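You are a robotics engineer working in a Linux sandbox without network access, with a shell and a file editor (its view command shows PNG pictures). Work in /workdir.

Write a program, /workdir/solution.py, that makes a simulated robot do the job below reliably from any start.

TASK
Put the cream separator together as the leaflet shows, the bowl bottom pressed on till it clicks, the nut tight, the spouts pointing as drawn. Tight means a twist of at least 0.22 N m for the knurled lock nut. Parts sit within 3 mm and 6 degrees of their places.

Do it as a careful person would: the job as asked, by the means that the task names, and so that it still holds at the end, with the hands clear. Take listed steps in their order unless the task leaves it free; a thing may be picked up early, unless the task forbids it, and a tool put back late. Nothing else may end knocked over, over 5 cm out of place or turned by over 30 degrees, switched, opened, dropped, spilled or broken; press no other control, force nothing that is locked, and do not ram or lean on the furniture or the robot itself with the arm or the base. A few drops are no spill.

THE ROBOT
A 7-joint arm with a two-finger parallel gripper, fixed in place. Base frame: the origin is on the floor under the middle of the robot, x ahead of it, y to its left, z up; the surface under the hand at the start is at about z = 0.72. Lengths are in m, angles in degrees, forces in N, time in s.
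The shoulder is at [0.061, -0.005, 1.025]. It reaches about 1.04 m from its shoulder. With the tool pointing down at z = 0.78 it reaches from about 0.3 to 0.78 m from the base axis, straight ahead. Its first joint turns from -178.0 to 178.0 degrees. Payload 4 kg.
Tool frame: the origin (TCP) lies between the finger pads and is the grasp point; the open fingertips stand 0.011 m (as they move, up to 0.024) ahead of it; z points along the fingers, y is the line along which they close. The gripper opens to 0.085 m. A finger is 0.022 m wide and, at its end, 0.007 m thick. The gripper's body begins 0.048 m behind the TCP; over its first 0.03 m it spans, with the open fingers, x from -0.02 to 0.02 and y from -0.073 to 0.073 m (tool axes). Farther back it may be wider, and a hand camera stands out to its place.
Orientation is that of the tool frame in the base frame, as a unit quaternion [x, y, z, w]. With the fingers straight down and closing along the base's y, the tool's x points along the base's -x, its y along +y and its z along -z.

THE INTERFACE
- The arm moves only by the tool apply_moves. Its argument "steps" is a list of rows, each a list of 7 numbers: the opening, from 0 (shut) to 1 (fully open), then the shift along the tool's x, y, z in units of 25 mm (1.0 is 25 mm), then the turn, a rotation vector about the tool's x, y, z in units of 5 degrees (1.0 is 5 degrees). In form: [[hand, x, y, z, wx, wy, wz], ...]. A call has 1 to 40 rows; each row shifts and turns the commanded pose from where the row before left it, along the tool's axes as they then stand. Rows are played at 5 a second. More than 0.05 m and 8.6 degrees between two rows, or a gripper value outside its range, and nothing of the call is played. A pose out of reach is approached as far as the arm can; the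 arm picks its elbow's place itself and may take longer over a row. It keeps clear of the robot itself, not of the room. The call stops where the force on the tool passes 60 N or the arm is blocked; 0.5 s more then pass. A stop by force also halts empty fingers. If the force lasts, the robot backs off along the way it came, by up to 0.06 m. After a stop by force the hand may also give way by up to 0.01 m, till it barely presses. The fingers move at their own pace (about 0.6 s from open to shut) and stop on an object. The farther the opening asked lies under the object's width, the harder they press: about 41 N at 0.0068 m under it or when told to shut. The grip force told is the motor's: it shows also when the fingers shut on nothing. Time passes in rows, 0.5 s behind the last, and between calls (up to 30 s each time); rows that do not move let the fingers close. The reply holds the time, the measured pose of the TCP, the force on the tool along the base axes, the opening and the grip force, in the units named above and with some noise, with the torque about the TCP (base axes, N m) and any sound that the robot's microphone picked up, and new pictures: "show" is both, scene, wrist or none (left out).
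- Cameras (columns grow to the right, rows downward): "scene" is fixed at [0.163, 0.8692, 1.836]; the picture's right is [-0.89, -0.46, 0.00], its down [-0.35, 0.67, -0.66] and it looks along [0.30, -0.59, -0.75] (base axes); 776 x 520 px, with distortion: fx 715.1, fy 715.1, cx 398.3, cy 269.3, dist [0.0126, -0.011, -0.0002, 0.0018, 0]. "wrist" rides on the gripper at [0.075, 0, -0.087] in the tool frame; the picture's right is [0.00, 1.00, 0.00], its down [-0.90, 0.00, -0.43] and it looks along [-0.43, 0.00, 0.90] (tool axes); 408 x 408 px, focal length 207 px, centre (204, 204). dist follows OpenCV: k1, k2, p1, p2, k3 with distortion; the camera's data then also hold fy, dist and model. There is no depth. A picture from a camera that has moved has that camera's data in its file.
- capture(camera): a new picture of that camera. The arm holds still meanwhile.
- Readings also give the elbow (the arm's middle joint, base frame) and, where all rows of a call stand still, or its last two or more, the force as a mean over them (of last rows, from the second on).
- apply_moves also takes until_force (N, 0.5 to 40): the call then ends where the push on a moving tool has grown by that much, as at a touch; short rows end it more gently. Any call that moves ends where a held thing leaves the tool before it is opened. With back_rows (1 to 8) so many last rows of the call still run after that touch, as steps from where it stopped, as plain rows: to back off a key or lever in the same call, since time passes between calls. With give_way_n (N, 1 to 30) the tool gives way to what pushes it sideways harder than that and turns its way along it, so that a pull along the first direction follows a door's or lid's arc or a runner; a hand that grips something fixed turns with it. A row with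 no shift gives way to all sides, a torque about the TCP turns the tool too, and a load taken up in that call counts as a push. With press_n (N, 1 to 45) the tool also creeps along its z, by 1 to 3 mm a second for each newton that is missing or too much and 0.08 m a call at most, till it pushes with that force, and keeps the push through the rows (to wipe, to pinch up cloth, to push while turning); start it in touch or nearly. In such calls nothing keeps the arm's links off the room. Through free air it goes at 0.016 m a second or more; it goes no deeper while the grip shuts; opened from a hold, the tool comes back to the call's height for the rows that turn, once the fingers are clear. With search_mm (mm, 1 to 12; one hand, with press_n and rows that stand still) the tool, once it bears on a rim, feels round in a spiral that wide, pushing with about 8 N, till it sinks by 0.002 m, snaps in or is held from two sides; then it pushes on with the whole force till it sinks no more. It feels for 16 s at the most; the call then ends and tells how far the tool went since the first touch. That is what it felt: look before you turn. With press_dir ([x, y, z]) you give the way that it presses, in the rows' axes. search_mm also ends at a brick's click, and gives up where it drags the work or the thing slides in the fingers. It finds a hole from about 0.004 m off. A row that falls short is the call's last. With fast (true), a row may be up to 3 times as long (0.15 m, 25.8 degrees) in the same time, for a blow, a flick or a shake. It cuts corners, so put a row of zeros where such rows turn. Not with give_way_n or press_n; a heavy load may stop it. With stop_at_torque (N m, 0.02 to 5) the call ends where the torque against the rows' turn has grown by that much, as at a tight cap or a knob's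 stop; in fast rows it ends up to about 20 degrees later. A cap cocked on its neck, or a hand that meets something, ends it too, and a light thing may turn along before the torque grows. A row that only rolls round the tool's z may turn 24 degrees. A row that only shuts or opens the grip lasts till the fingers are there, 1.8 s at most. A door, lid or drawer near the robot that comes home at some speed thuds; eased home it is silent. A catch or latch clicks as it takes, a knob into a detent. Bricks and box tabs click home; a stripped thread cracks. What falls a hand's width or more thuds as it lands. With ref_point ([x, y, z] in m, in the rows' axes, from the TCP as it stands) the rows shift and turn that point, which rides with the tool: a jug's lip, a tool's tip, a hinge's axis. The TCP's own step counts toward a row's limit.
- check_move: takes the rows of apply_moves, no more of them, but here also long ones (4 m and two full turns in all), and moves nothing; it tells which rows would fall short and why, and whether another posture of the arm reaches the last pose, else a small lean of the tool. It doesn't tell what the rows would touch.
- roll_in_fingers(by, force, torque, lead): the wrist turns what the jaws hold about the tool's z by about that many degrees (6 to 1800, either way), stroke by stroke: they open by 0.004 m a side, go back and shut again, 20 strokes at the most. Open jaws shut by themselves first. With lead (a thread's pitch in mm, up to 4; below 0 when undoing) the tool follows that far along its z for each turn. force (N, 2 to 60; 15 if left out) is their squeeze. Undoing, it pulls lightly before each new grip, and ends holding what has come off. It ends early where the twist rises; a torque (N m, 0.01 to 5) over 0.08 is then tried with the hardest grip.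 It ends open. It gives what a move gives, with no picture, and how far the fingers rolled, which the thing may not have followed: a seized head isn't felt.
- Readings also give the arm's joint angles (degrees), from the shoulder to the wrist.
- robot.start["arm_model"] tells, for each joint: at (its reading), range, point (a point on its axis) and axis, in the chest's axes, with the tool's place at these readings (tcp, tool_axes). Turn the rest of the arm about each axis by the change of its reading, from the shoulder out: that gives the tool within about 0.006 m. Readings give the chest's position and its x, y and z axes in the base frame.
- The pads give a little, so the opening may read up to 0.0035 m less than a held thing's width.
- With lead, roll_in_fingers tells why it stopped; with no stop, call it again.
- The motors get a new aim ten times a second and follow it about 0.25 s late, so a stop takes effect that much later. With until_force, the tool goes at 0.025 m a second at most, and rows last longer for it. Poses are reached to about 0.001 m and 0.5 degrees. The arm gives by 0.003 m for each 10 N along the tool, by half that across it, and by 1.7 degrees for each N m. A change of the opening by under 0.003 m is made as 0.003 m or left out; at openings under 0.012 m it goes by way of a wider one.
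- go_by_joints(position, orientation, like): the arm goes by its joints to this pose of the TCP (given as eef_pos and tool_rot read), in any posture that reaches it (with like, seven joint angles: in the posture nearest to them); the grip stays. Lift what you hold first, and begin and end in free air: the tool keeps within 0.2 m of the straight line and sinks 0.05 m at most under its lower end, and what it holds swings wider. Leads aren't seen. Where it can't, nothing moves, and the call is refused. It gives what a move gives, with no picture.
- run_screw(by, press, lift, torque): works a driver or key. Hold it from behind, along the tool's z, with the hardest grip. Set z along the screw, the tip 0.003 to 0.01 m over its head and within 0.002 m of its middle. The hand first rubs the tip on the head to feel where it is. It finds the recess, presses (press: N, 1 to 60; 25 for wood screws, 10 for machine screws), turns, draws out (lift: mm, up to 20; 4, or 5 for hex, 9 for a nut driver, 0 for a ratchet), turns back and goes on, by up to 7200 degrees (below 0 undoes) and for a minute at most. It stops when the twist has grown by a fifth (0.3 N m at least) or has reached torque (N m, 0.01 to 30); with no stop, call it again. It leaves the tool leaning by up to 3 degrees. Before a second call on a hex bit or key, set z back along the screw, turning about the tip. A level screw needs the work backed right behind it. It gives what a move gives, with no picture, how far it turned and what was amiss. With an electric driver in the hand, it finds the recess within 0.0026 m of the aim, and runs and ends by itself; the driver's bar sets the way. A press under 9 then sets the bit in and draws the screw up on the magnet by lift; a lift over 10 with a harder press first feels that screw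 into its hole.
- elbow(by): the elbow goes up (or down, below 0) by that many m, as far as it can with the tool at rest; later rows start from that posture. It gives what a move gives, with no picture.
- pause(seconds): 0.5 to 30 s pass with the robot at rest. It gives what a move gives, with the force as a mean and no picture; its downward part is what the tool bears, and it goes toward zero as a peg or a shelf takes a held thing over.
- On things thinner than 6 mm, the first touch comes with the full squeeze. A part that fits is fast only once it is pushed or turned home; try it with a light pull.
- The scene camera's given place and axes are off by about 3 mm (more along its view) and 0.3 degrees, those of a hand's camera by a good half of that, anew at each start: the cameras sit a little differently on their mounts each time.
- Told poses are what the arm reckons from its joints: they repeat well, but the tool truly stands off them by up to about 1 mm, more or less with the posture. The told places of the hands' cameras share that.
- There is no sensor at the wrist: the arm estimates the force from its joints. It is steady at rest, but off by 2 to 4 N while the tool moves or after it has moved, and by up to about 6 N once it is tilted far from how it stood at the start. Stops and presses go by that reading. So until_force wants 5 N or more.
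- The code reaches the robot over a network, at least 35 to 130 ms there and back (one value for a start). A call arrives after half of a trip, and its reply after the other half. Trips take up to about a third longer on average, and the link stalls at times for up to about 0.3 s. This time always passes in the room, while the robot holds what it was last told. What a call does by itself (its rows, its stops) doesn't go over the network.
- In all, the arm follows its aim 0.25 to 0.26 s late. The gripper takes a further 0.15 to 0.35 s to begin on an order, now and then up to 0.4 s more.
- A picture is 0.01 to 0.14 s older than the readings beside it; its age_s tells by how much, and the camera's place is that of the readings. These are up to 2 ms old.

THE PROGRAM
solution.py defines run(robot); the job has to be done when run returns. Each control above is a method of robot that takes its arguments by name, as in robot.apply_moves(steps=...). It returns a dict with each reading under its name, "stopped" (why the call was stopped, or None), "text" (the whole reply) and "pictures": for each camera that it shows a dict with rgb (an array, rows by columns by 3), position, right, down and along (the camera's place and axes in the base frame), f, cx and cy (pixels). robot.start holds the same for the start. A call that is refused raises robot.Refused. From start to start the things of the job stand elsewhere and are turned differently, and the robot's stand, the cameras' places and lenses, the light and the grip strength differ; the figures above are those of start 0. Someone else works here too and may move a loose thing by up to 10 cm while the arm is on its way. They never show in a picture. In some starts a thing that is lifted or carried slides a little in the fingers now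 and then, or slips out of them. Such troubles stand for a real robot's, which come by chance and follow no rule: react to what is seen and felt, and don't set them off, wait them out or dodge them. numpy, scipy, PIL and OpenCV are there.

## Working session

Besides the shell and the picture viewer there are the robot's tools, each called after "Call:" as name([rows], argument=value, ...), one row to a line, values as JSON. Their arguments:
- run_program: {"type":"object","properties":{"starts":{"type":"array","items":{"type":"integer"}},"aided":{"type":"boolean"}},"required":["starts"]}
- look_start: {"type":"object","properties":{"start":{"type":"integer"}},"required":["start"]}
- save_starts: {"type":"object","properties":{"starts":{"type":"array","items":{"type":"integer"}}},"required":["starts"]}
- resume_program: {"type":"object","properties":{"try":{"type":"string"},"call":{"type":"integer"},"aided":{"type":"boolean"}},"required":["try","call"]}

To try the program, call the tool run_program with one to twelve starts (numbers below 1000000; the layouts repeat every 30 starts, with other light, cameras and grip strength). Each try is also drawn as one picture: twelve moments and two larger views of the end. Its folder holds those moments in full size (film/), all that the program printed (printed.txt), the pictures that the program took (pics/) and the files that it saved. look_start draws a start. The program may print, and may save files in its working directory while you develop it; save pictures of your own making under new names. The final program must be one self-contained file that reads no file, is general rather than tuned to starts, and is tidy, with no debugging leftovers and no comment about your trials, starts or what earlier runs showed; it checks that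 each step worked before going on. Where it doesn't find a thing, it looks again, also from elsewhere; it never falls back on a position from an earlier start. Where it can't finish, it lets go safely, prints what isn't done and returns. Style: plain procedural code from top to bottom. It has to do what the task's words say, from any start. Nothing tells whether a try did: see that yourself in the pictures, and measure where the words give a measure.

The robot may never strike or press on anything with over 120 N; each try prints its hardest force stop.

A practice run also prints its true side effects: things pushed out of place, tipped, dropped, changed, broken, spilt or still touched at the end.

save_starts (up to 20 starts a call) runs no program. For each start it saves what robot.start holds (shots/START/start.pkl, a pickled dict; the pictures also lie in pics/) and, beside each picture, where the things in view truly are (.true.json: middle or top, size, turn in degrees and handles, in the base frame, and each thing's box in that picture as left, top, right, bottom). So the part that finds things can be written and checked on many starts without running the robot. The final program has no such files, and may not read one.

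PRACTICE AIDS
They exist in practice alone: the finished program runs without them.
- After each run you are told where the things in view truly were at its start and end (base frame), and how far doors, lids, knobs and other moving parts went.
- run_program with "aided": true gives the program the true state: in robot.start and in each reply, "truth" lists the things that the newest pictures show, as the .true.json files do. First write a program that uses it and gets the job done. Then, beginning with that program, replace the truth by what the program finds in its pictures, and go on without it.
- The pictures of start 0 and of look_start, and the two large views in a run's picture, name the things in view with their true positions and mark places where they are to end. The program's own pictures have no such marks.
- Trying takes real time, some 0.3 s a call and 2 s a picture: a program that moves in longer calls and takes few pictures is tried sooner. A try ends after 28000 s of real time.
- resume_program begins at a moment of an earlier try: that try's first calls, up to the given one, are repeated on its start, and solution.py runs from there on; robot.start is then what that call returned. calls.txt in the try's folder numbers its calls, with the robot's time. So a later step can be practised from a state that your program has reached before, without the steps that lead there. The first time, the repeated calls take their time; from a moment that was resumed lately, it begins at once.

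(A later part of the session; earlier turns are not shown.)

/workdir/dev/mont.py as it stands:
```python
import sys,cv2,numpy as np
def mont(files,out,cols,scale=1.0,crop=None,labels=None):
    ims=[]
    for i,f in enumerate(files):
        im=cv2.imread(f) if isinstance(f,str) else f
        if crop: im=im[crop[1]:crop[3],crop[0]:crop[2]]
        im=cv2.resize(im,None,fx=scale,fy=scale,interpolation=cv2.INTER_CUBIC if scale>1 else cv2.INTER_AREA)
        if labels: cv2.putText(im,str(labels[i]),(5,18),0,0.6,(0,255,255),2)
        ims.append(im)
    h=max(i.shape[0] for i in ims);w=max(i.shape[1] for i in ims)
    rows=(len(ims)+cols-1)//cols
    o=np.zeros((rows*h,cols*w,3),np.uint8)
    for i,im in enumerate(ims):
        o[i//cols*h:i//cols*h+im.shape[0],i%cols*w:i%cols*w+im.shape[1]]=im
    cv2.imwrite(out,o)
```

View /workdir/dev/m2.png

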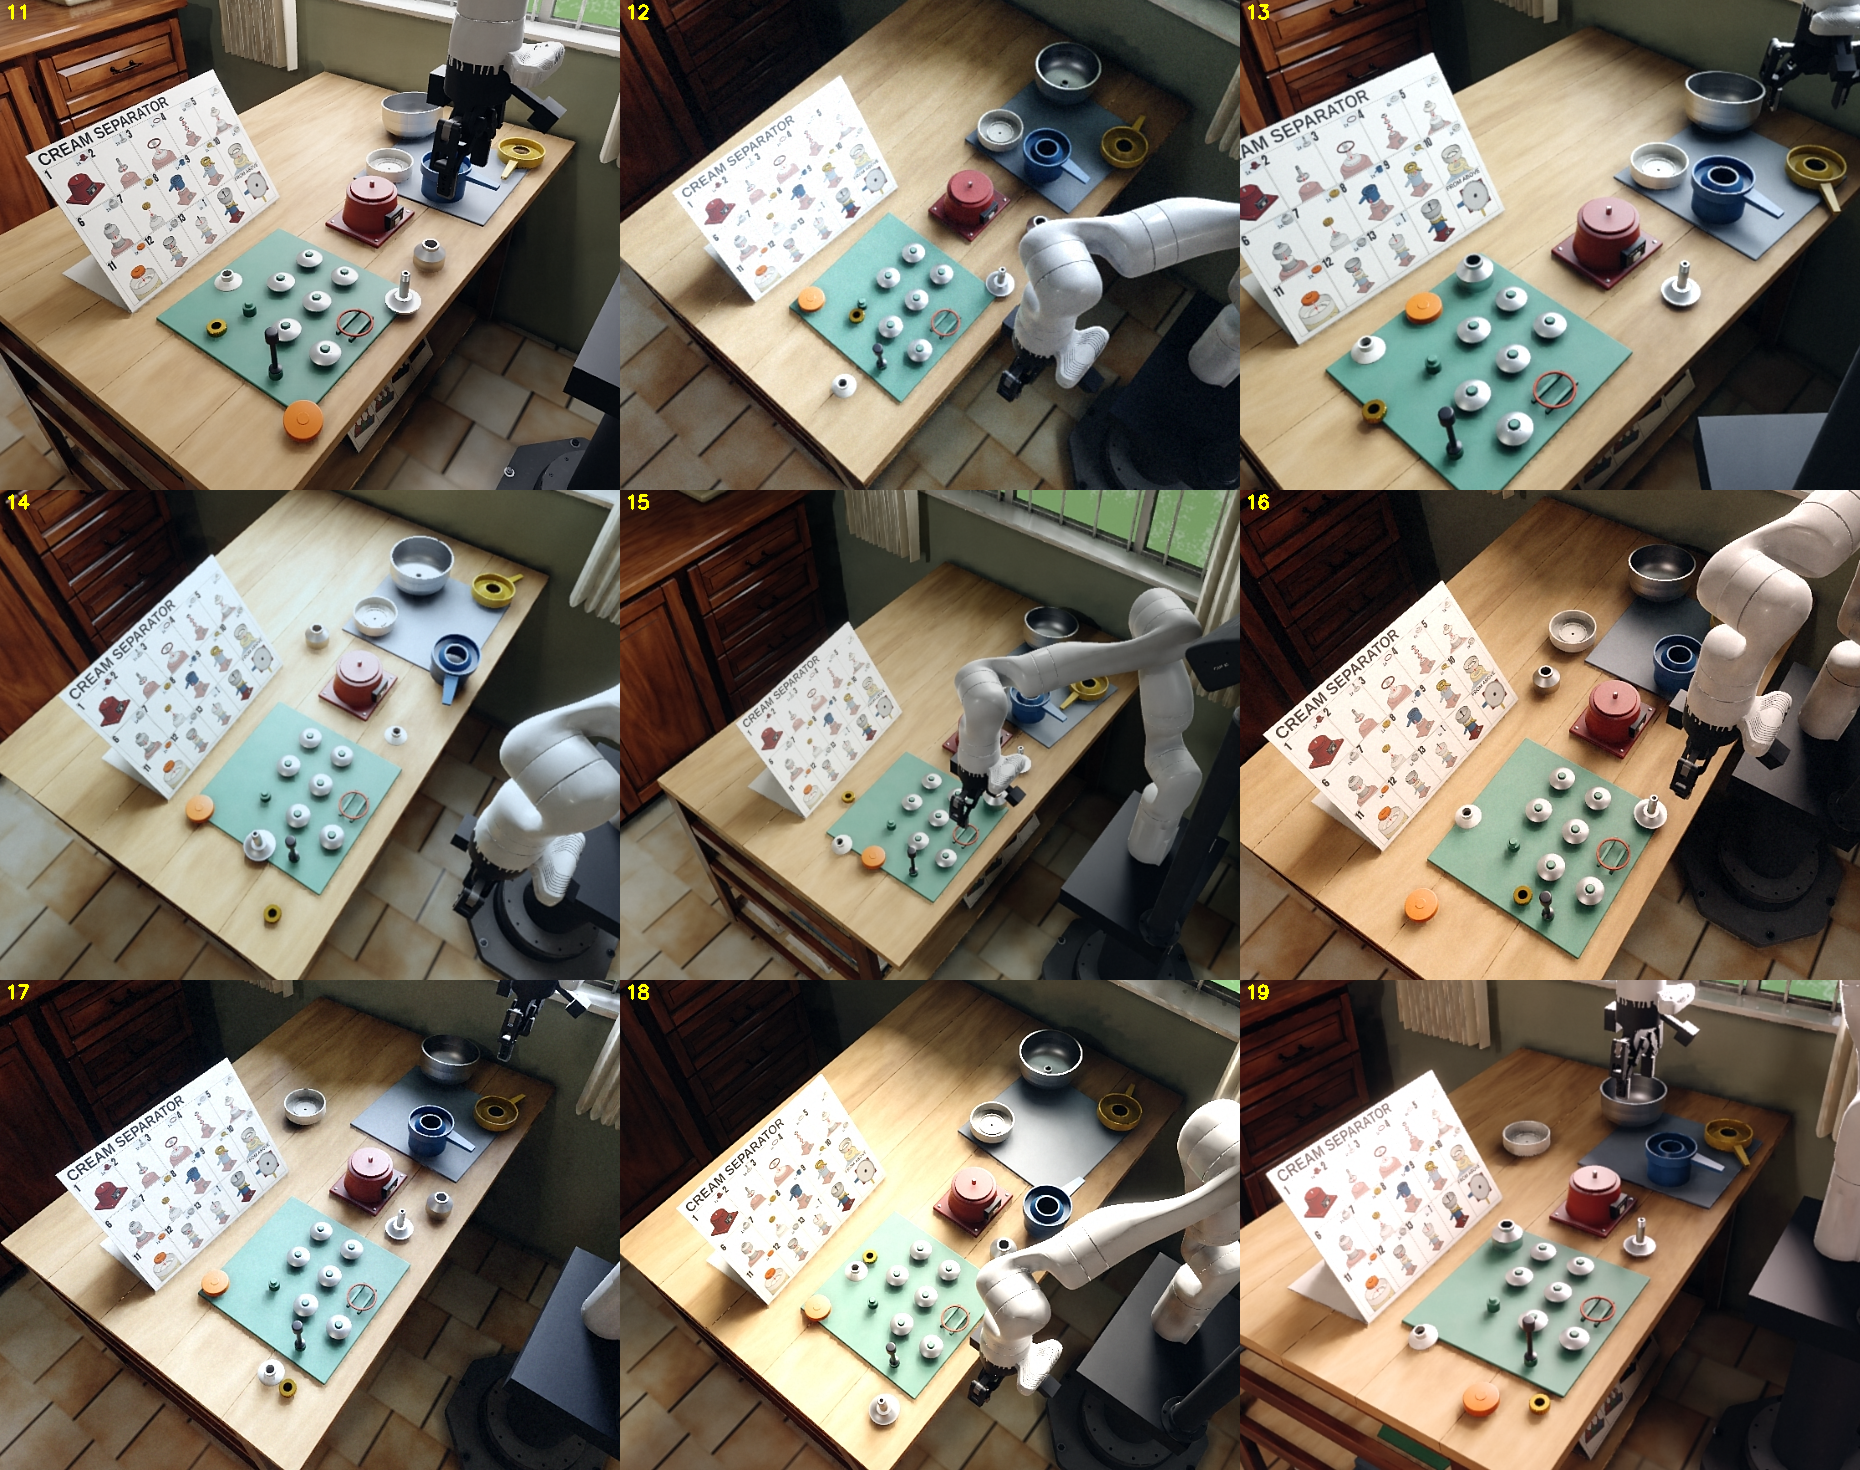

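View /workdir/dev/m3.png

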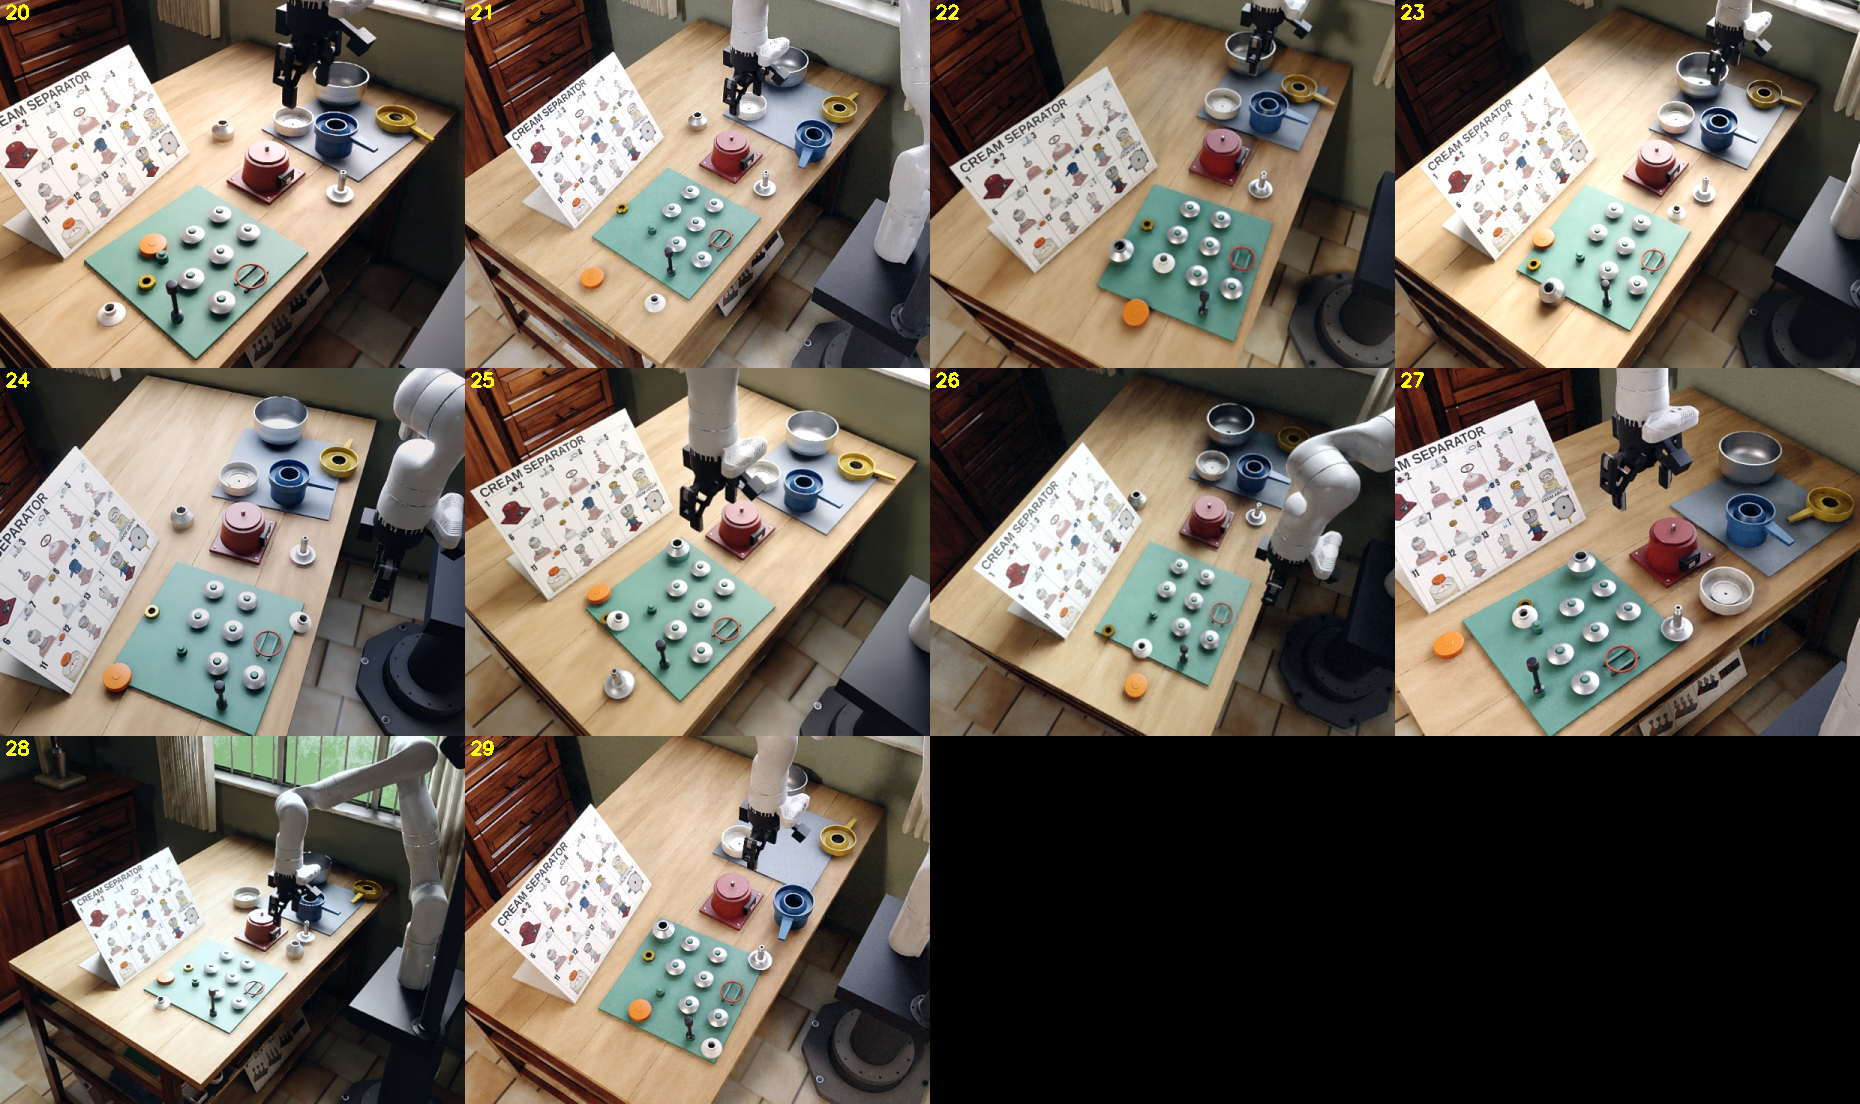

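```bash
cd /workdir/dev; cat > geo.py <<'E'
import numpy as np,cv2,pickle,json
def cam_R(c): return np.array([c['right'],c['down'],c['along']],float)
def rays(c,px):
    px=np.asarray(px,float).reshape(-1,1,2)
    K=np.array([[c['f'],0,c['cx']],[0,c.get('fy',c['f']),c['cy']],[0,0,1]])
    d=np.array(c.get('dist',np.zeros(5)),float)
    n=cv2.undistortPoints(px,K,d).reshape(-1,2)
    return np.c_[n,np.ones(len(n))]@cam_R(c)
def onz(c,px,z):
    r=rays(c,px);p=np.array(c['position'])
    return p+r*((z-p[2])/r[:,2])[:,None]
def proj(c,P):
    q=(np.asarray(P,float).reshape(-1,3)-np.array(c['position']))@cam_R(c).T
    x=q[:,0]/q[:,2];y=q[:,1]/q[:,2]
    if 'dist' in c:
        k1,k2,p1,p2,k3=c['dist'];r2=x*x+y*y;g=1+k1*r2+k2*r2*r2+k3*r2**3
        x,y=x*g+2*p1*x*y+p2*(r2+2*x*x),y*g+p1*(r2+2*y*y)+2*p2*x*y
    return np.c_[c['f']*x+c['cx'],c.get('fy',c['f'])*y+c['cy']]
def start(s): return pickle.load(open(f'/workdir/shots/{s}/start.pkl','rb'))
def truth(s):
    th={}
    for c in ('scene','wrist'):
        for t in json.load(open(f'/workdir/shots/{s}/pics/000_{c}.true.json'))['things']:
            th[(t['name'],tuple(t['centre']))]=t
    return list(th.values())
E
python3 - <<'E'
from geo import *
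c=start(0)['pictures']['scene']
b=onz(c,[(226,376),(360,238)],0.72);print(b,np.linalg.norm(b[0]-b[1]))
for z in (0.95,0.97,1.0,1.03):
    t=onz(c,[(131,242),(291,116)],z);print(z,t,np.linalg.norm(t[0]-t[1]))
print(onz(c,[(491,271),(345,393),(20,356),(345,43),(622,124),(265,380),(425,452),(493,320)],0.725))
for s in range(30):
    st=start(s);c=st['pictures']['scene'];w=st['pictures']['wrist']
    print(s,st['eef_pos'],st['joint angles'],c['position'],c['f'],c['rgb'].shape,w['f'],w['rgb'].shape,np.round(w['position']-np.array(st['eef_pos']),4),w['along'],w.get('dist'))
E
```

```text
[[ 0.77675443  0.37608242  0.72      ]
 [ 0.73143622 -0.04356203  0.72      ]] 0.4220843495838732
0.95 [[ 0.95658925  0.33347353  0.95      ]
 [ 0.90820356 -0.08974799  0.95      ]] 0.4259784444131318
0.97 [[ 0.93867527  0.34556668  0.97      ]
 [ 0.89138181 -0.06810131  0.97      ]] 0.41636267817355754
1.0 [[ 0.9118043   0.36370641  1.        ]
 [ 0.86614918 -0.03563129  1.        ]] 0.4019390288141966
1.03 [[ 0.88493334  0.38184613  1.03      ]
 [ 0.84091656 -0.00316127  1.03      ]] 0.3875153794548354
[[ 0.44252631 -0.0820854   0.725     ]
 [ 0.5626858   0.30878423  0.725     ]
 [ 1.1422299   0.52022437  0.725     ]
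 [ 1.14852302 -0.69293044  0.725     ]
 [ 0.34078278 -0.68821126  0.725     ]
 [ 0.70579518  0.35246192  0.725     ]
 [ 0.38476685  0.34581569  0.725     ]
 [ 0.39018419  0.03359862  0.725     ]]
0 [0.4856, 0.244, 1.0542] [15.5, 27.2, -24.0, 71.8, 10.8, 83.1, 141.6] [0.163  0.8692 1.836 ] 715.1 (520, 776, 3) 206.8 (408, 408, 3) [-0.0755  0.0002  0.0874] [ 0.4308 -0.0015 -0.9025] None
1 [0.3203, 0.3303, 1.0977] [53.5, 14.6, 2.7, 79.9, -0.6, 85.5, 129.0] [0.4146 0.5989 1.7115] 536.1 (520, 776, 3) 206.8 (408, 408, 3) [-0.0751  0.      0.0871] [ 4.304e-01 -6.000e-04 -9.026e-01] None
2 [0.4491, -0.0997, 1.0752] [15.6, 13.8, 39.3, 87.8, -8.8, 81.4, -155.8] [0.4812 0.9704 1.4126] 550.8 (520, 776, 3) 206.8 (408, 408, 3) [-0.0753 -0.0001  0.0876] [ 0.4312  0.0016 -0.9023] None
3 [0.4482, -0.0366, 1.0375] [50.5, 39.2, 98.7, 96.1, -38.7, 90.8, -130.1] [0.077  0.7154 1.4881] 605.1 (520, 776, 3) 206.8 (408, 408, 3) [-0.0747  0.0002  0.0871] [ 4.326e-01  6.000e-04 -9.016e-01] None
4 [0.4496, 0.0971, 1.0909] [-31.9, 25.9, -71.4, 82.9, 24.4, 88.4, 141.8] [0.1274 0.9473 1.4571] 583.3 (520, 776, 3) 206.8 (408, 408, 3) [-0.0755 -0.0002  0.087 ] [ 4.317e-01  8.000e-04 -9.021e-01] None
5 [0.4917, -0.0898, 1.0829] [9.6, 18.8, 31.3, 79.1, -9.7, 84.8, -158.8] [0.3315 0.7055 1.4713] 571.6 (520, 776, 3) 206.8 (408, 408, 3) [-0.0754 -0.0004  0.0873] [ 4.292e-01  7.000e-04 -9.032e-01] None
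6 [0.4821, 0.2503, 0.9957] [17.1, 28.9, -21.7, 79.9, 10.7, 73.3, 140.5] [0.0191 0.6831 1.5971] 533.2 (520, 776, 3) 206.8 (408, 408, 3) [-0.0747  0.      0.0875] [ 0.4308 -0.0014 -0.9025] None
7 [0.4557, 0.062, 1.0972] [-38.5, 28.3, -77.0, 81.9, 27.6, 91.0, 143.6] [0.2871 0.7205 1.7428] 438.9 (520, 776, 3) 206.8 (408, 408, 3) [-0.0753 -0.0005  0.0873] [ 0.4321  0.0011 -0.9019] None
8 [0.4429, -0.1218, 1.0587] [14.4, 14.9, 42.3, 90.3, -10.1, 78.8, -151.1] [-0.0782  0.6989  1.4802] 708.3 (520, 776, 3) 206.8 (408, 408, 3) [-0.0747  0.0001  0.0872] [ 4.296e-01  8.000e-04 -9.030e-01] None
9 [0.4888, 0.2137, 1.0256] [7.6, 27.4, -30.4, 78.4, 13.8, 77.8, 141.9] [0.1525 0.8086 1.6259] 564.9 (520, 776, 3) 206.8 (408, 408, 3) [-0.0749  0.0003  0.0873] [ 4.327e-01  3.000e-04 -9.015e-01] None
10 [0.4653, 0.2806, 1.0333] [27.7, 26.6, -11.3, 74.7, 5.1, 79.1, 141.2] [-0.0451  0.5926  1.4036] 699.9 (520, 776, 3) 206.8 (408, 408, 3) [-0.0746  0.0003  0.0872] [ 4.305e-01 -9.000e-04 -9.026e-01] None
11 [0.3569, 0.2915, 1.0503] [41.0, 15.2, -4.3, 87.9, 1.1, 76.8, 134.5] [0.139  0.8501 1.4004] 544.6 (520, 776, 3) 206.8 (408, 408, 3) [-0.0754  0.0004  0.0872] [ 0.4294  0.001  -0.9032] None
12 [0.2784, 0.3657, 1.0945] [60.2, 15.5, 1.7, 79.3, -0.4, 85.2, 121.5] [0.1403 0.706  2.0607] 682.7 (520, 776, 3) 206.8 (408, 408, 3) [-0.075  -0.0003  0.0872] [ 4.296e-01 -1.000e-04 -9.030e-01] None
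13 [0.5178, 0.0328, 1.0069] [-29.7, 32.5, -56.0, 84.6, 27.4, 77.1, 151.9] [-0.3221  0.3915  1.5441] 672.0 (520, 776, 3) 206.8 (408, 408, 3) [-0.0749  0.0002  0.0868] [ 4.339e-01 -9.000e-04 -9.010e-01] None
14 [0.2742, 0.3693, 0.9933] [58.1, 19.0, -2.2, 93.5, 0.8, 67.5, 119.5] [0.3238 0.6412 1.6996] 516.2 (520, 776, 3) 206.8 (408, 408, 3) [-0.0748 -0.0004  0.0874] [ 4.304e-01 -1.000e-04 -9.027e-01] None
15 [0.313, 0.3375, 1.0609] [52.3, 15.6, -0.9, 85.4, 0.2, 78.9, 126.9] [-0.1506  0.999   2.178 ] 715.1 (520, 776, 3) 206.8 (408, 408, 3) [-0.0752 -0.0004  0.0872] [ 4.313e-01  3.000e-04 -9.022e-01] None
16 [0.1937, 0.417, 1.029] [71.3, 18.7, -1.0, 86.9, 0.3, 74.3, 107.6] [0.1134 0.8539 1.7079] 570.9 (520, 776, 3) 206.8 (408, 408, 3) [-0.075  -0.0002  0.0876] [ 4.308e-01  9.000e-04 -9.025e-01] None
17 [0.4429, -0.2118, 1.0896] [-0.7, 19.4, 41.5, 79.0, -12.7, 86.3, -138.6] [0.2527 0.6403 1.6516] 501.2 (520, 776, 3) 206.8 (408, 408, 3) [-0.0746  0.0003  0.0874] [ 4.299e-01 -6.000e-04 -9.028e-01] None
18 [0.2443, 0.3894, 0.9886] [63.6, 19.7, -1.3, 93.3, 0.5, 67.0, 115.0] [0.0894 0.7026 2.0699] 665.9 (520, 776, 3) 206.8 (408, 408, 3) [-0.0756  0.0002  0.0874] [ 0.4308 -0.0014 -0.9025] None
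19 [0.4226, 0.181, 1.0741] [-3.2, 17.1, -40.3, 85.3, 11.1, 81.6, 142.6] [-0.035   1.1696  1.6162] 715.1 (520, 776, 3) 206.8 (408, 408, 3) [-0.0748 -0.0004  0.0873] [ 4.300e-01 -1.000e-04 -9.028e-01] None
20 [0.448, 0.1029, 1.0865] [-30.4, 25.2, -69.4, 83.5, 23.5, 87.4, 141.8] [0.0908 0.6723 1.4476] 632.6 (520, 776, 3) 206.8 (408, 408, 3) [-0.0748  0.0001  0.0874] [ 4.308e-01  3.000e-04 -9.025e-01] None
21 [0.4486, 0.1015, 1.0928] [-30.5, 25.0, -69.4, 82.5, 23.3, 88.4, 142.2] [-0.0692  0.9128  1.8401] 715.1 (520, 776, 3) 206.8 (408, 408, 3) [-0.0751  0.0003  0.0873] [ 4.297e-01 -8.000e-04 -9.029e-01] None
22 [0.5383, -0.0739, 1.0144] [14.4, 27.8, 37.4, 80.7, -16.9, 77.2, -156.4] [0.3286 0.7614 1.6132] 559.9 (520, 776, 3) 206.8 (408, 408, 3) [-0.0751 -0.0001  0.0871] [ 4.317e-01  6.000e-04 -9.021e-01] None
23 [0.4596, 0.0108, 1.0667] [-45.8, 28.2, -74.3, 86.8, 27.2, 85.5, 151.1] [0.0432 0.9488 1.8837] 715.1 (520, 776, 3) 206.8 (408, 408, 3) [-0.0751  0.0003  0.0875] [ 4.305e-01 -5.000e-04 -9.025e-01] None
24 [0.3072, 0.342, 1.0111] [53.7, 17.4, -0.3, 92.2, 0.1, 70.4, 126.0] [0.3622 0.8232 1.6219] 615.6 (520, 776, 3) 206.8 (408, 408, 3) [-0.0747  0.0004  0.0873] [ 4.305e-01  9.000e-04 -9.026e-01] None
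25 [0.4708, 0.2507, 1.0598] [17.6, 25.5, -22.4, 73.1, 9.5, 83.1, 140.8] [0.1078 0.6738 1.6147] 586.7 (520, 776, 3) 206.8 (408, 408, 3) [-0.0751  0.0003  0.0873] [ 0.4315 -0.001  -0.9021] None
26 [0.386, 0.2758, 0.9897] [31.1, 19.8, -12.3, 93.6, 4.5, 67.0, 135.5] [0.4029 0.6791 1.6819] 505.0 (520, 776, 3) 206.8 (408, 408, 3) [-0.075   0.      0.0873] [ 4.293e-01  7.000e-04 -9.032e-01] None
27 [0.4818, 0.0801, 1.046] [-28.9, 29.0, -63.4, 84.7, 26.0, 82.2, 144.9] [-0.0538  0.5156  1.5694] 715.1 (520, 776, 3) 206.8 (408, 408, 3) [-0.0754 -0.0003  0.0872] [ 4.301e-01  6.000e-04 -9.028e-01] None
28 [0.3624, 0.2596, 1.0] [29.7, 15.8, -13.9, 97.2, 4.0, 67.6, 135.4] [-0.2818  1.3083  1.8339] 715.1 (520, 776, 3) 206.8 (408, 408, 3) [-0.0746  0.0004  0.0878] [ 4.260e-01 -2.000e-04 -9.047e-01] None
29 [0.4172, 0.1932, 1.0751] [-0.5, 17.0, -39.3, 85.0, 10.8, 81.8, 140.8] [0.086  0.9415 1.9493] 715.1 (520, 776, 3) 206.8 (408, 408, 3) [-0.0749 -0.0002  0.0872] [ 4.297e-01 -5.000e-04 -9.030e-01] None
```

```bash
cd /workdir/dev; cat > xlib.py <<'E'
import numpy as np, pickle, cv2
from scipy.spatial.transform import Rotation as Rot
S={}
CAM_P=np.array([0.075,0,-0.087])
CAM_R=np.array([[0,1,0],[-0.9025,0,-0.4308],[-0.4308,0,0.9025]])
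def init(robot):
    S['robot']=robot; S['log']=[]; S['grip']=1.0; note(robot.start)
    S['p']=np.array(robot.start['eef_pos']); S['R']=Rot.from_quat(robot.start['tool_rot']).as_matrix()
def note(r,tag=''):
    S['r']=r; S['log'].append((tag,{k:v for k,v in r.items()}))
    return r
def dump(name='log.pkl'):
    pickle.dump(S['log'],open(name,'wb'))
def meas():
    r=S['r']; return np.array(r['eef_pos']),Rot.from_quat(r['tool_rot']).as_matrix()
def down(yaw=0,tilt=0):
    return Rot.from_euler('z',yaw,degrees=True).as_matrix()@Rot.from_euler('y',-tilt,degrees=True).as_matrix()@np.diag([-1.,1,-1])
def rows(p0,R0,p1,R1,g,step=0.04,ang=8.0):
    w=Rot.from_matrix(R0.T@R1).as_rotvec()
    n=max(1,int(np.ceil(max(np.linalg.norm(p1-p0)/step,np.degrees(np.linalg.norm(w))/ang))))
    out=[];R=R0
    for i in range(n):
        out.append([g]+list(R.T@(p1-p0)/n/0.025)+list(np.degrees(w)/n/5))
        R=R@Rot.from_rotvec(w/n).as_matrix()
    return [[float(x) for x in r] for r in out]
def go(p,R=None,g=None,tag='',step=0.04,still=0,frm='meas',**kw):
    p0,R0=meas() if frm=='meas' else (S['p'],S['R'])
    p=np.array(p,float); R=S['R'] if R is None else R
    if g is not None: S['grip']=g
    rs=rows(p0,R0,p,R,S['grip'],step)+[[S['grip'],0,0,0,0,0,0]]*still
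    while rs:
        k=dict(kw)
        if len(rs)>40: k.pop('show',None)
        r=note(S['robot'].apply_moves(steps=rs[:40],**k),tag); rs=rs[40:]
        if r['stopped']: break
    S['p']=p;S['R']=R
    pm,Rm=meas()
    print(tag,'t',r['t'],'err',np.round((pm-p)*1000,1),'aerr',np.round(np.degrees(Rot.from_matrix(Rm@R.T).as_rotvec()),2),'F',r['ft_force'],'w',r['width'],r['gripper_force'],'stop',r['stopped'],'q',r['joint angles'])
    return r
def cam_pose(target,along,dist,rollyaw=None):
    along=np.array(along,float);along/=np.linalg.norm(along)
    right=np.cross([0,0,1.],along) if rollyaw is None else np.array([-np.sin(np.radians(rollyaw)),np.cos(np.radians(rollyaw)),0])
    right-=along*(right@along); right/=np.linalg.norm(right)
    dn=np.cross(along,right)
    R=np.array([right,dn,along]).T@CAM_R
    R=Rot.from_matrix(R).as_matrix()
    return np.array(target)-along*dist-R@CAM_P,R
E
cat > ex1.py <<'E'
def run(robot):
    init(robot)
    a=np.array([0.777,0.376,0.72]);b=np.array([0.731,-0.044,0.72]);ta=np.array([0.95,0.339,0.958])
    u=b-a;v=ta-a;n=np.cross(u,v);n/=np.linalg.norm(n)
    if n[0]<0:n=-n
    print(n)
    for fv,fus in ((0.85,(0.15,0.5,0.85)),(0.58,(0.85,0.5,0.15)),(0.33,(0.15,0.5,0.85))):
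        for fu in fus:
            p,R=cam_pose(a+u*fu+v*fv,n,0.16)
            r=go(p,R,tag=f'leaf{fu}_{fv}',show='wrist',still=1)
    print(r['text'])
    print(r.keys())
    go([0.6,0.1,1.0],down(),tag='up',show='both')
    dump()
E
cat xlib.py ex1.py > ../solution.py
```

```text
(no output)
```

Call:
run_program(starts=[0], aided=true)

```text
start 0: the program ran to its end; ended at 20 s after 10 calls; force stops 0; side effects: none; picture: runs/004_start0/film.png
truly, at the start (base frame, m): separator base middle [0.58, -0.085, 0.77], turned -90.0 degrees; rubber ring middle [0.429, 0.169, 0.737], turned -89.0 degrees; cone disc middle [0.427, 0.25, 0.743], turned -89.0 degrees; cone disc middle [0.511, 0.09, 0.743], turned -89.0 degrees; cone disc middle [0.51, 0.171, 0.743], turned -89.0 degrees; cone disc middle [0.508, 0.252, 0.743], turned -89.0 degrees; cone disc middle [0.593, 0.091, 0.743], turned -89.0 degrees; cone disc middle [0.592, 0.172, 0.743], turned -89.0 degrees; top disc middle [0.574, 0.395, 0.731], turned 178.0 degrees; bowl hood middle [0.674, 0.093, 0.75], turned -89.0 degrees; skim milk spout middle [0.491, -0.276, 0.765], turned -85.0 degrees; cream spout middle [0.5, -0.507, 0.741], turned 175.0 degrees; float chamber middle [0.664, -0.261, 0.744], turned -85.0 degrees; float middle [0.667, 0.304, 0.735], turned 106.0 degrees; milk tank middle [0.713, -0.496, 0.766], turned -173.0 degrees; tap pin middle [0.466, 0.322, 0.776], turned -89.0 degrees
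truly, at the end (base frame, m): separator base middle [0.58, -0.085, 0.77], turned -90.0 degrees; rubber ring middle [0.429, 0.169, 0.737], turned -89.0 degrees; cone disc middle [0.427, 0.25, 0.743], turned -89.0 degrees; cone disc middle [0.511, 0.09, 0.743], turned -89.0 degrees; cone disc middle [0.51, 0.171, 0.743], turned -89.0 degrees; cone disc middle [0.508, 0.252, 0.743], turned -89.0 degrees; cone disc middle [0.593, 0.091, 0.743], turned -89.0 degrees; cone disc middle [0.592, 0.172, 0.743], turned -89.0 degrees; top disc middle [0.574, 0.395, 0.731], turned 178.0 degrees; bowl hood middle [0.674, 0.093, 0.75], turned -89.0 degrees; skim milk spout middle [0.491, -0.276, 0.765], turned -85.0 degrees; cream spout middle [0.5, -0.507, 0.741], turned 175.0 degrees; float chamber middle [0.664, -0.261, 0.744], turned -85.0 degrees; float middle [0.667, 0.304, 0.735], turned 106.0 degrees; milk tank middle [0.713, -0.496, 0.766], turned -173.0 degrees; tap pin middle [0.466, 0.322, 0.776], turned -89.0 degrees
[ 0.79925638 -0.0875376  -0.59458086]
leaf0.15_0.85 t 3.0 err [-93.6  -9.   17.1] aerr [0.47 6.17 1.43] F [-1.2, 0.8, 0.6] w 0.0851 0.0 stop None q [24.1, 68.9, -13.7, 2.4, 24.1, 89.6, 152.2]
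leaf0.5_0.85 t 4.7 err [ 0.2  0.  -0. ] aerr [-0.04 -0.15  0.22] F [-0.3, 1.9, 1.0] w 0.0851 0.5 stop None q [10.8, 65.1, -14.0, 17.4, 23.1, 71.6, 158.1]
leaf0.85_0.85 t 6.5 err [-0.5 -0.4  0.8] aerr [-0.01 -0.04  0.11] F [-0.6, 1.7, -0.6] w 0.0851 0.2 stop None q [-4.7, 56.0, -17.5, 37.9, 20.9, 60.0, 166.0]
leaf0.85_0.58 t 7.9 err [ 0.1  1.  -0.2] aerr [ 0.1  -0.19 -0.34] F [-0.1, 0.7, 0.6] w 0.0851 0.1 stop None q [-5.3, 50.6, -15.4, 61.4, 23.4, 42.8, 158.1]
leaf0.5_0.58 t 10.2 err [ 0.2 -1.3 -0.2] aerr [0.14 0.06 0.02] F [-0.8, 2.1, 0.1] w 0.0851 0.0 stop None q [9.7, 55.9, -12.5, 49.2, 25.6, 51.1, 147.4]
leaf0.15_0.58 t 12.8 err [ 0.2  1.5 -0.5] aerr [-0.23 -0.03  0.05] F [-0.4, 1.0, 0.3] w 0.0851 0.0 stop None q [25.2, 74.8, -10.5, 6.8, 25.6, 75.0, 146.5]
leaf0.15_0.33 t 14.5 err [-1.1 -0.4 -0.3] aerr [0.01 0.18 0.1 ] F [0.2, 0.4, 1.0] w 0.0851 0.1 stop None q [25.2, 64.3, -8.4, 41.5, 28.3, 53.7, 133.6]
leaf0.5_0.33 t 16.3 err [ 0.1 -0.1  0.1] aerr [ 0.03  0.18 -0.01] F [-1.2, 1.4, 0.9] w 0.0851 0.0 stop None q [11.6, 53.6, -10.1, 65.7, 30.2, 38.4, 137.8]
leaf0.85_0.33 t 18.0 err [-0.1 -0.2  0.6] aerr [-0.06 -0.04 -0.14] F [-0.8, 2.5, 0.6] w 0.0851 0.1 stop None q [-4.7, 49.0, -13.4, 76.8, 29.0, 29.8, 149.8]
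t: 18.0
eef_pos: [0.7734, 0.0089, 0.8527]
tool_rot: [0.054, 0.969, -0.014, 0.242]
ft_force: [-0.8, 2.5, 0.6]
ft_torque: [-0.39, -0.17, -0.2]
width: 0.0851
gripper_force: 0.1
joint angles: [-4.7, 49.0, -13.4, 76.8, 29.0, 29.8, 149.8]
elbow: [0.3752, -0.031, 1.302]
joints allow a turn about the tool's z of: [360.0, -50.0]
chest position: [0.0, -0.0001, 1.0249]
chest axes: [[1.0, -0.0001, 0.0], [0.0001, 1.0, 0.0], [0.0, 0.0, 1.0]]
dict_keys(['stopped', 'text', 't', 'eef_pos', 'tool_rot', 'ft_force', 'ft_torque', 'width', 'gripper_force', 'joint angles', 'elbow', "joints allow a turn about the tool's z of", 'chest position', 'chest axes', 'truth', 'pictures'])
up t 20.2 err [ 0.2  0.4 -1.5] aerr [-0.11 -0.34  0.23] F [-1.1, 0.5, 1.6] w 0.0851 0.1 stop None q [-3.0, 37.4, -26.7, 66.0, 16.3, 79.8, 158.6]
```

```bash
cd /workdir; ls -R runs/004_start0 | head -60; cat runs/004_start0/calls.txt | cut -c1-200; cd dev; python3 -c "
from mont import *
import glob
f=sorted(glob.glob('../runs/004_start0/pics/*_wrist.png'))[1:10]
f=f[:3]+f[3:6][::-1]+f[6:]
mont(f,'m1.png',3,1.6,(0,0,408,300))
"
```

```text
runs/004_start0:
calls.txt
film
film.png
log.pkl
pics
printed.txt
solution.py

runs/004_start0/film:
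00_0s.png
01_0s.png
02_6s.png
03_6s.png
04_13s.png
05_13s.png
06_18s.png
07_18s.png
08_20s.png
09_20s.png
10_20s.png
11_20s.png

runs/004_start0/pics:
000_scene.json
000_scene.png
000_wrist.json
000_wrist.png
001_wrist.json
001_wrist.png
002_wrist.json
002_wrist.png
003_wrist.json
003_wrist.png
005_wrist.json
005_wrist.png
006_wrist.json
006_wrist.png
007_wrist.json
007_wrist.png
009_wrist.json
009_wrist.png
010_wrist.json
010_wrist.png
011_wrist.json
011_wrist.png
013_scene.json
013_scene.png
013_wrist.json
013_wrist.png
1 3.0 s apply_moves
2 4.7 s apply_moves
3 6.5 s apply_moves
4 7.9 s apply_moves
5 10.2 s apply_moves
6 12.8 s apply_moves
7 14.5 s apply_moves
8 16.3 s apply_moves
9 18.0 s apply_moves
10 20.2 s apply_moves
```

View /workdir/dev/m1.png

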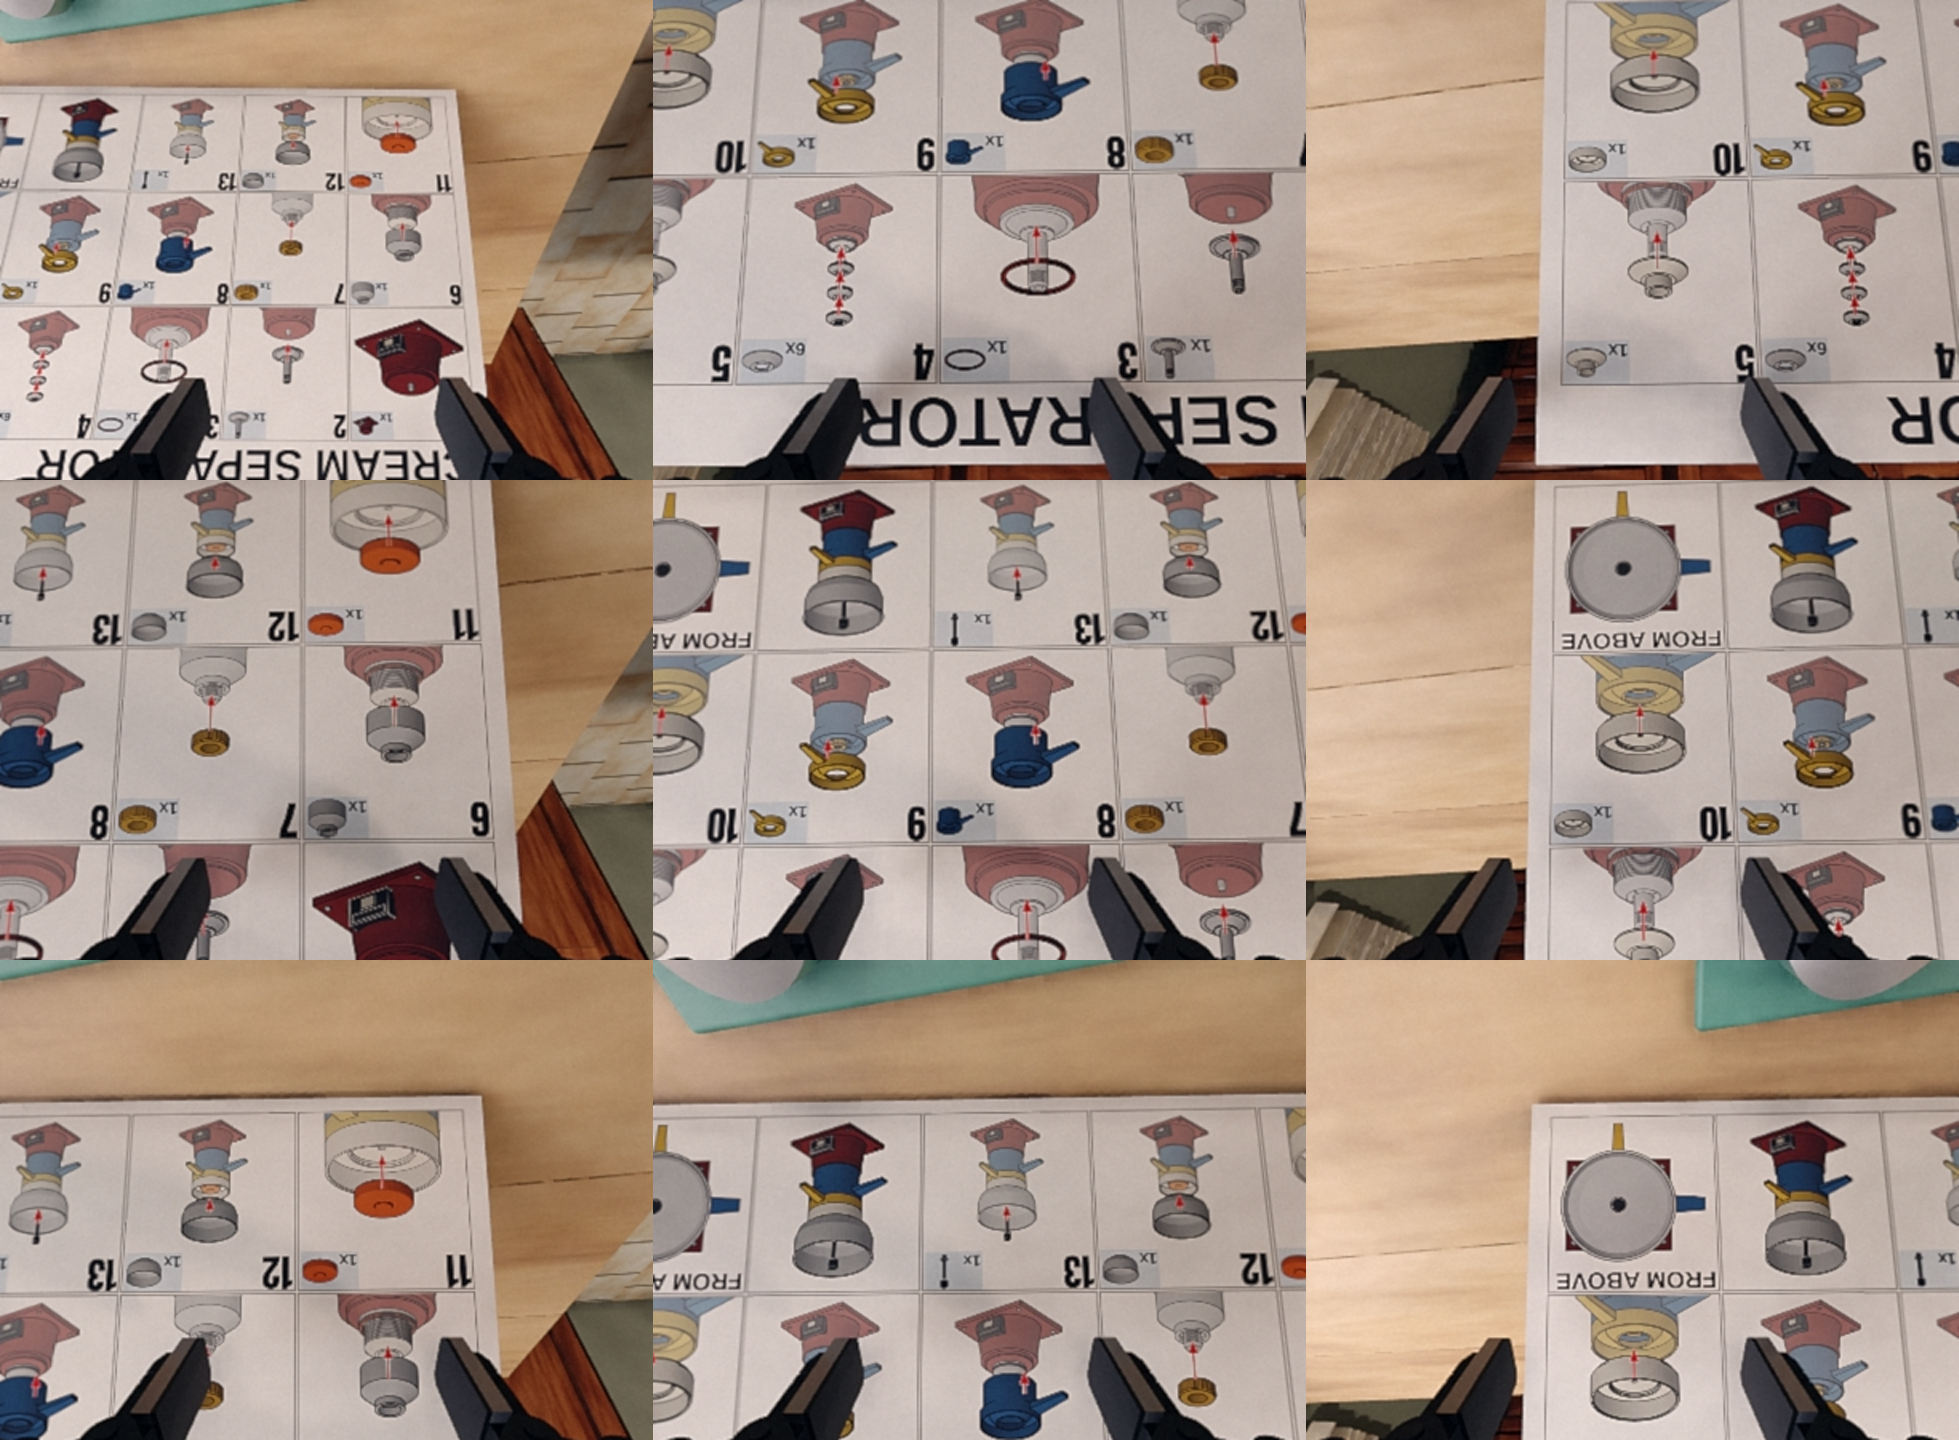

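```bash
cd /workdir/dev; python3 -c "
from mont import *
r=lambda n:cv2.rotate(cv2.imread(f'../runs/004_start0/pics/{n}_wrist.png'),cv2.ROTATE_180)
mont([r('002')[150:],r('006')[150:],r('005')[150:,:300],r('007')[150:]],'m1.png',2,2.4)
"
```

```text
(no output)
```

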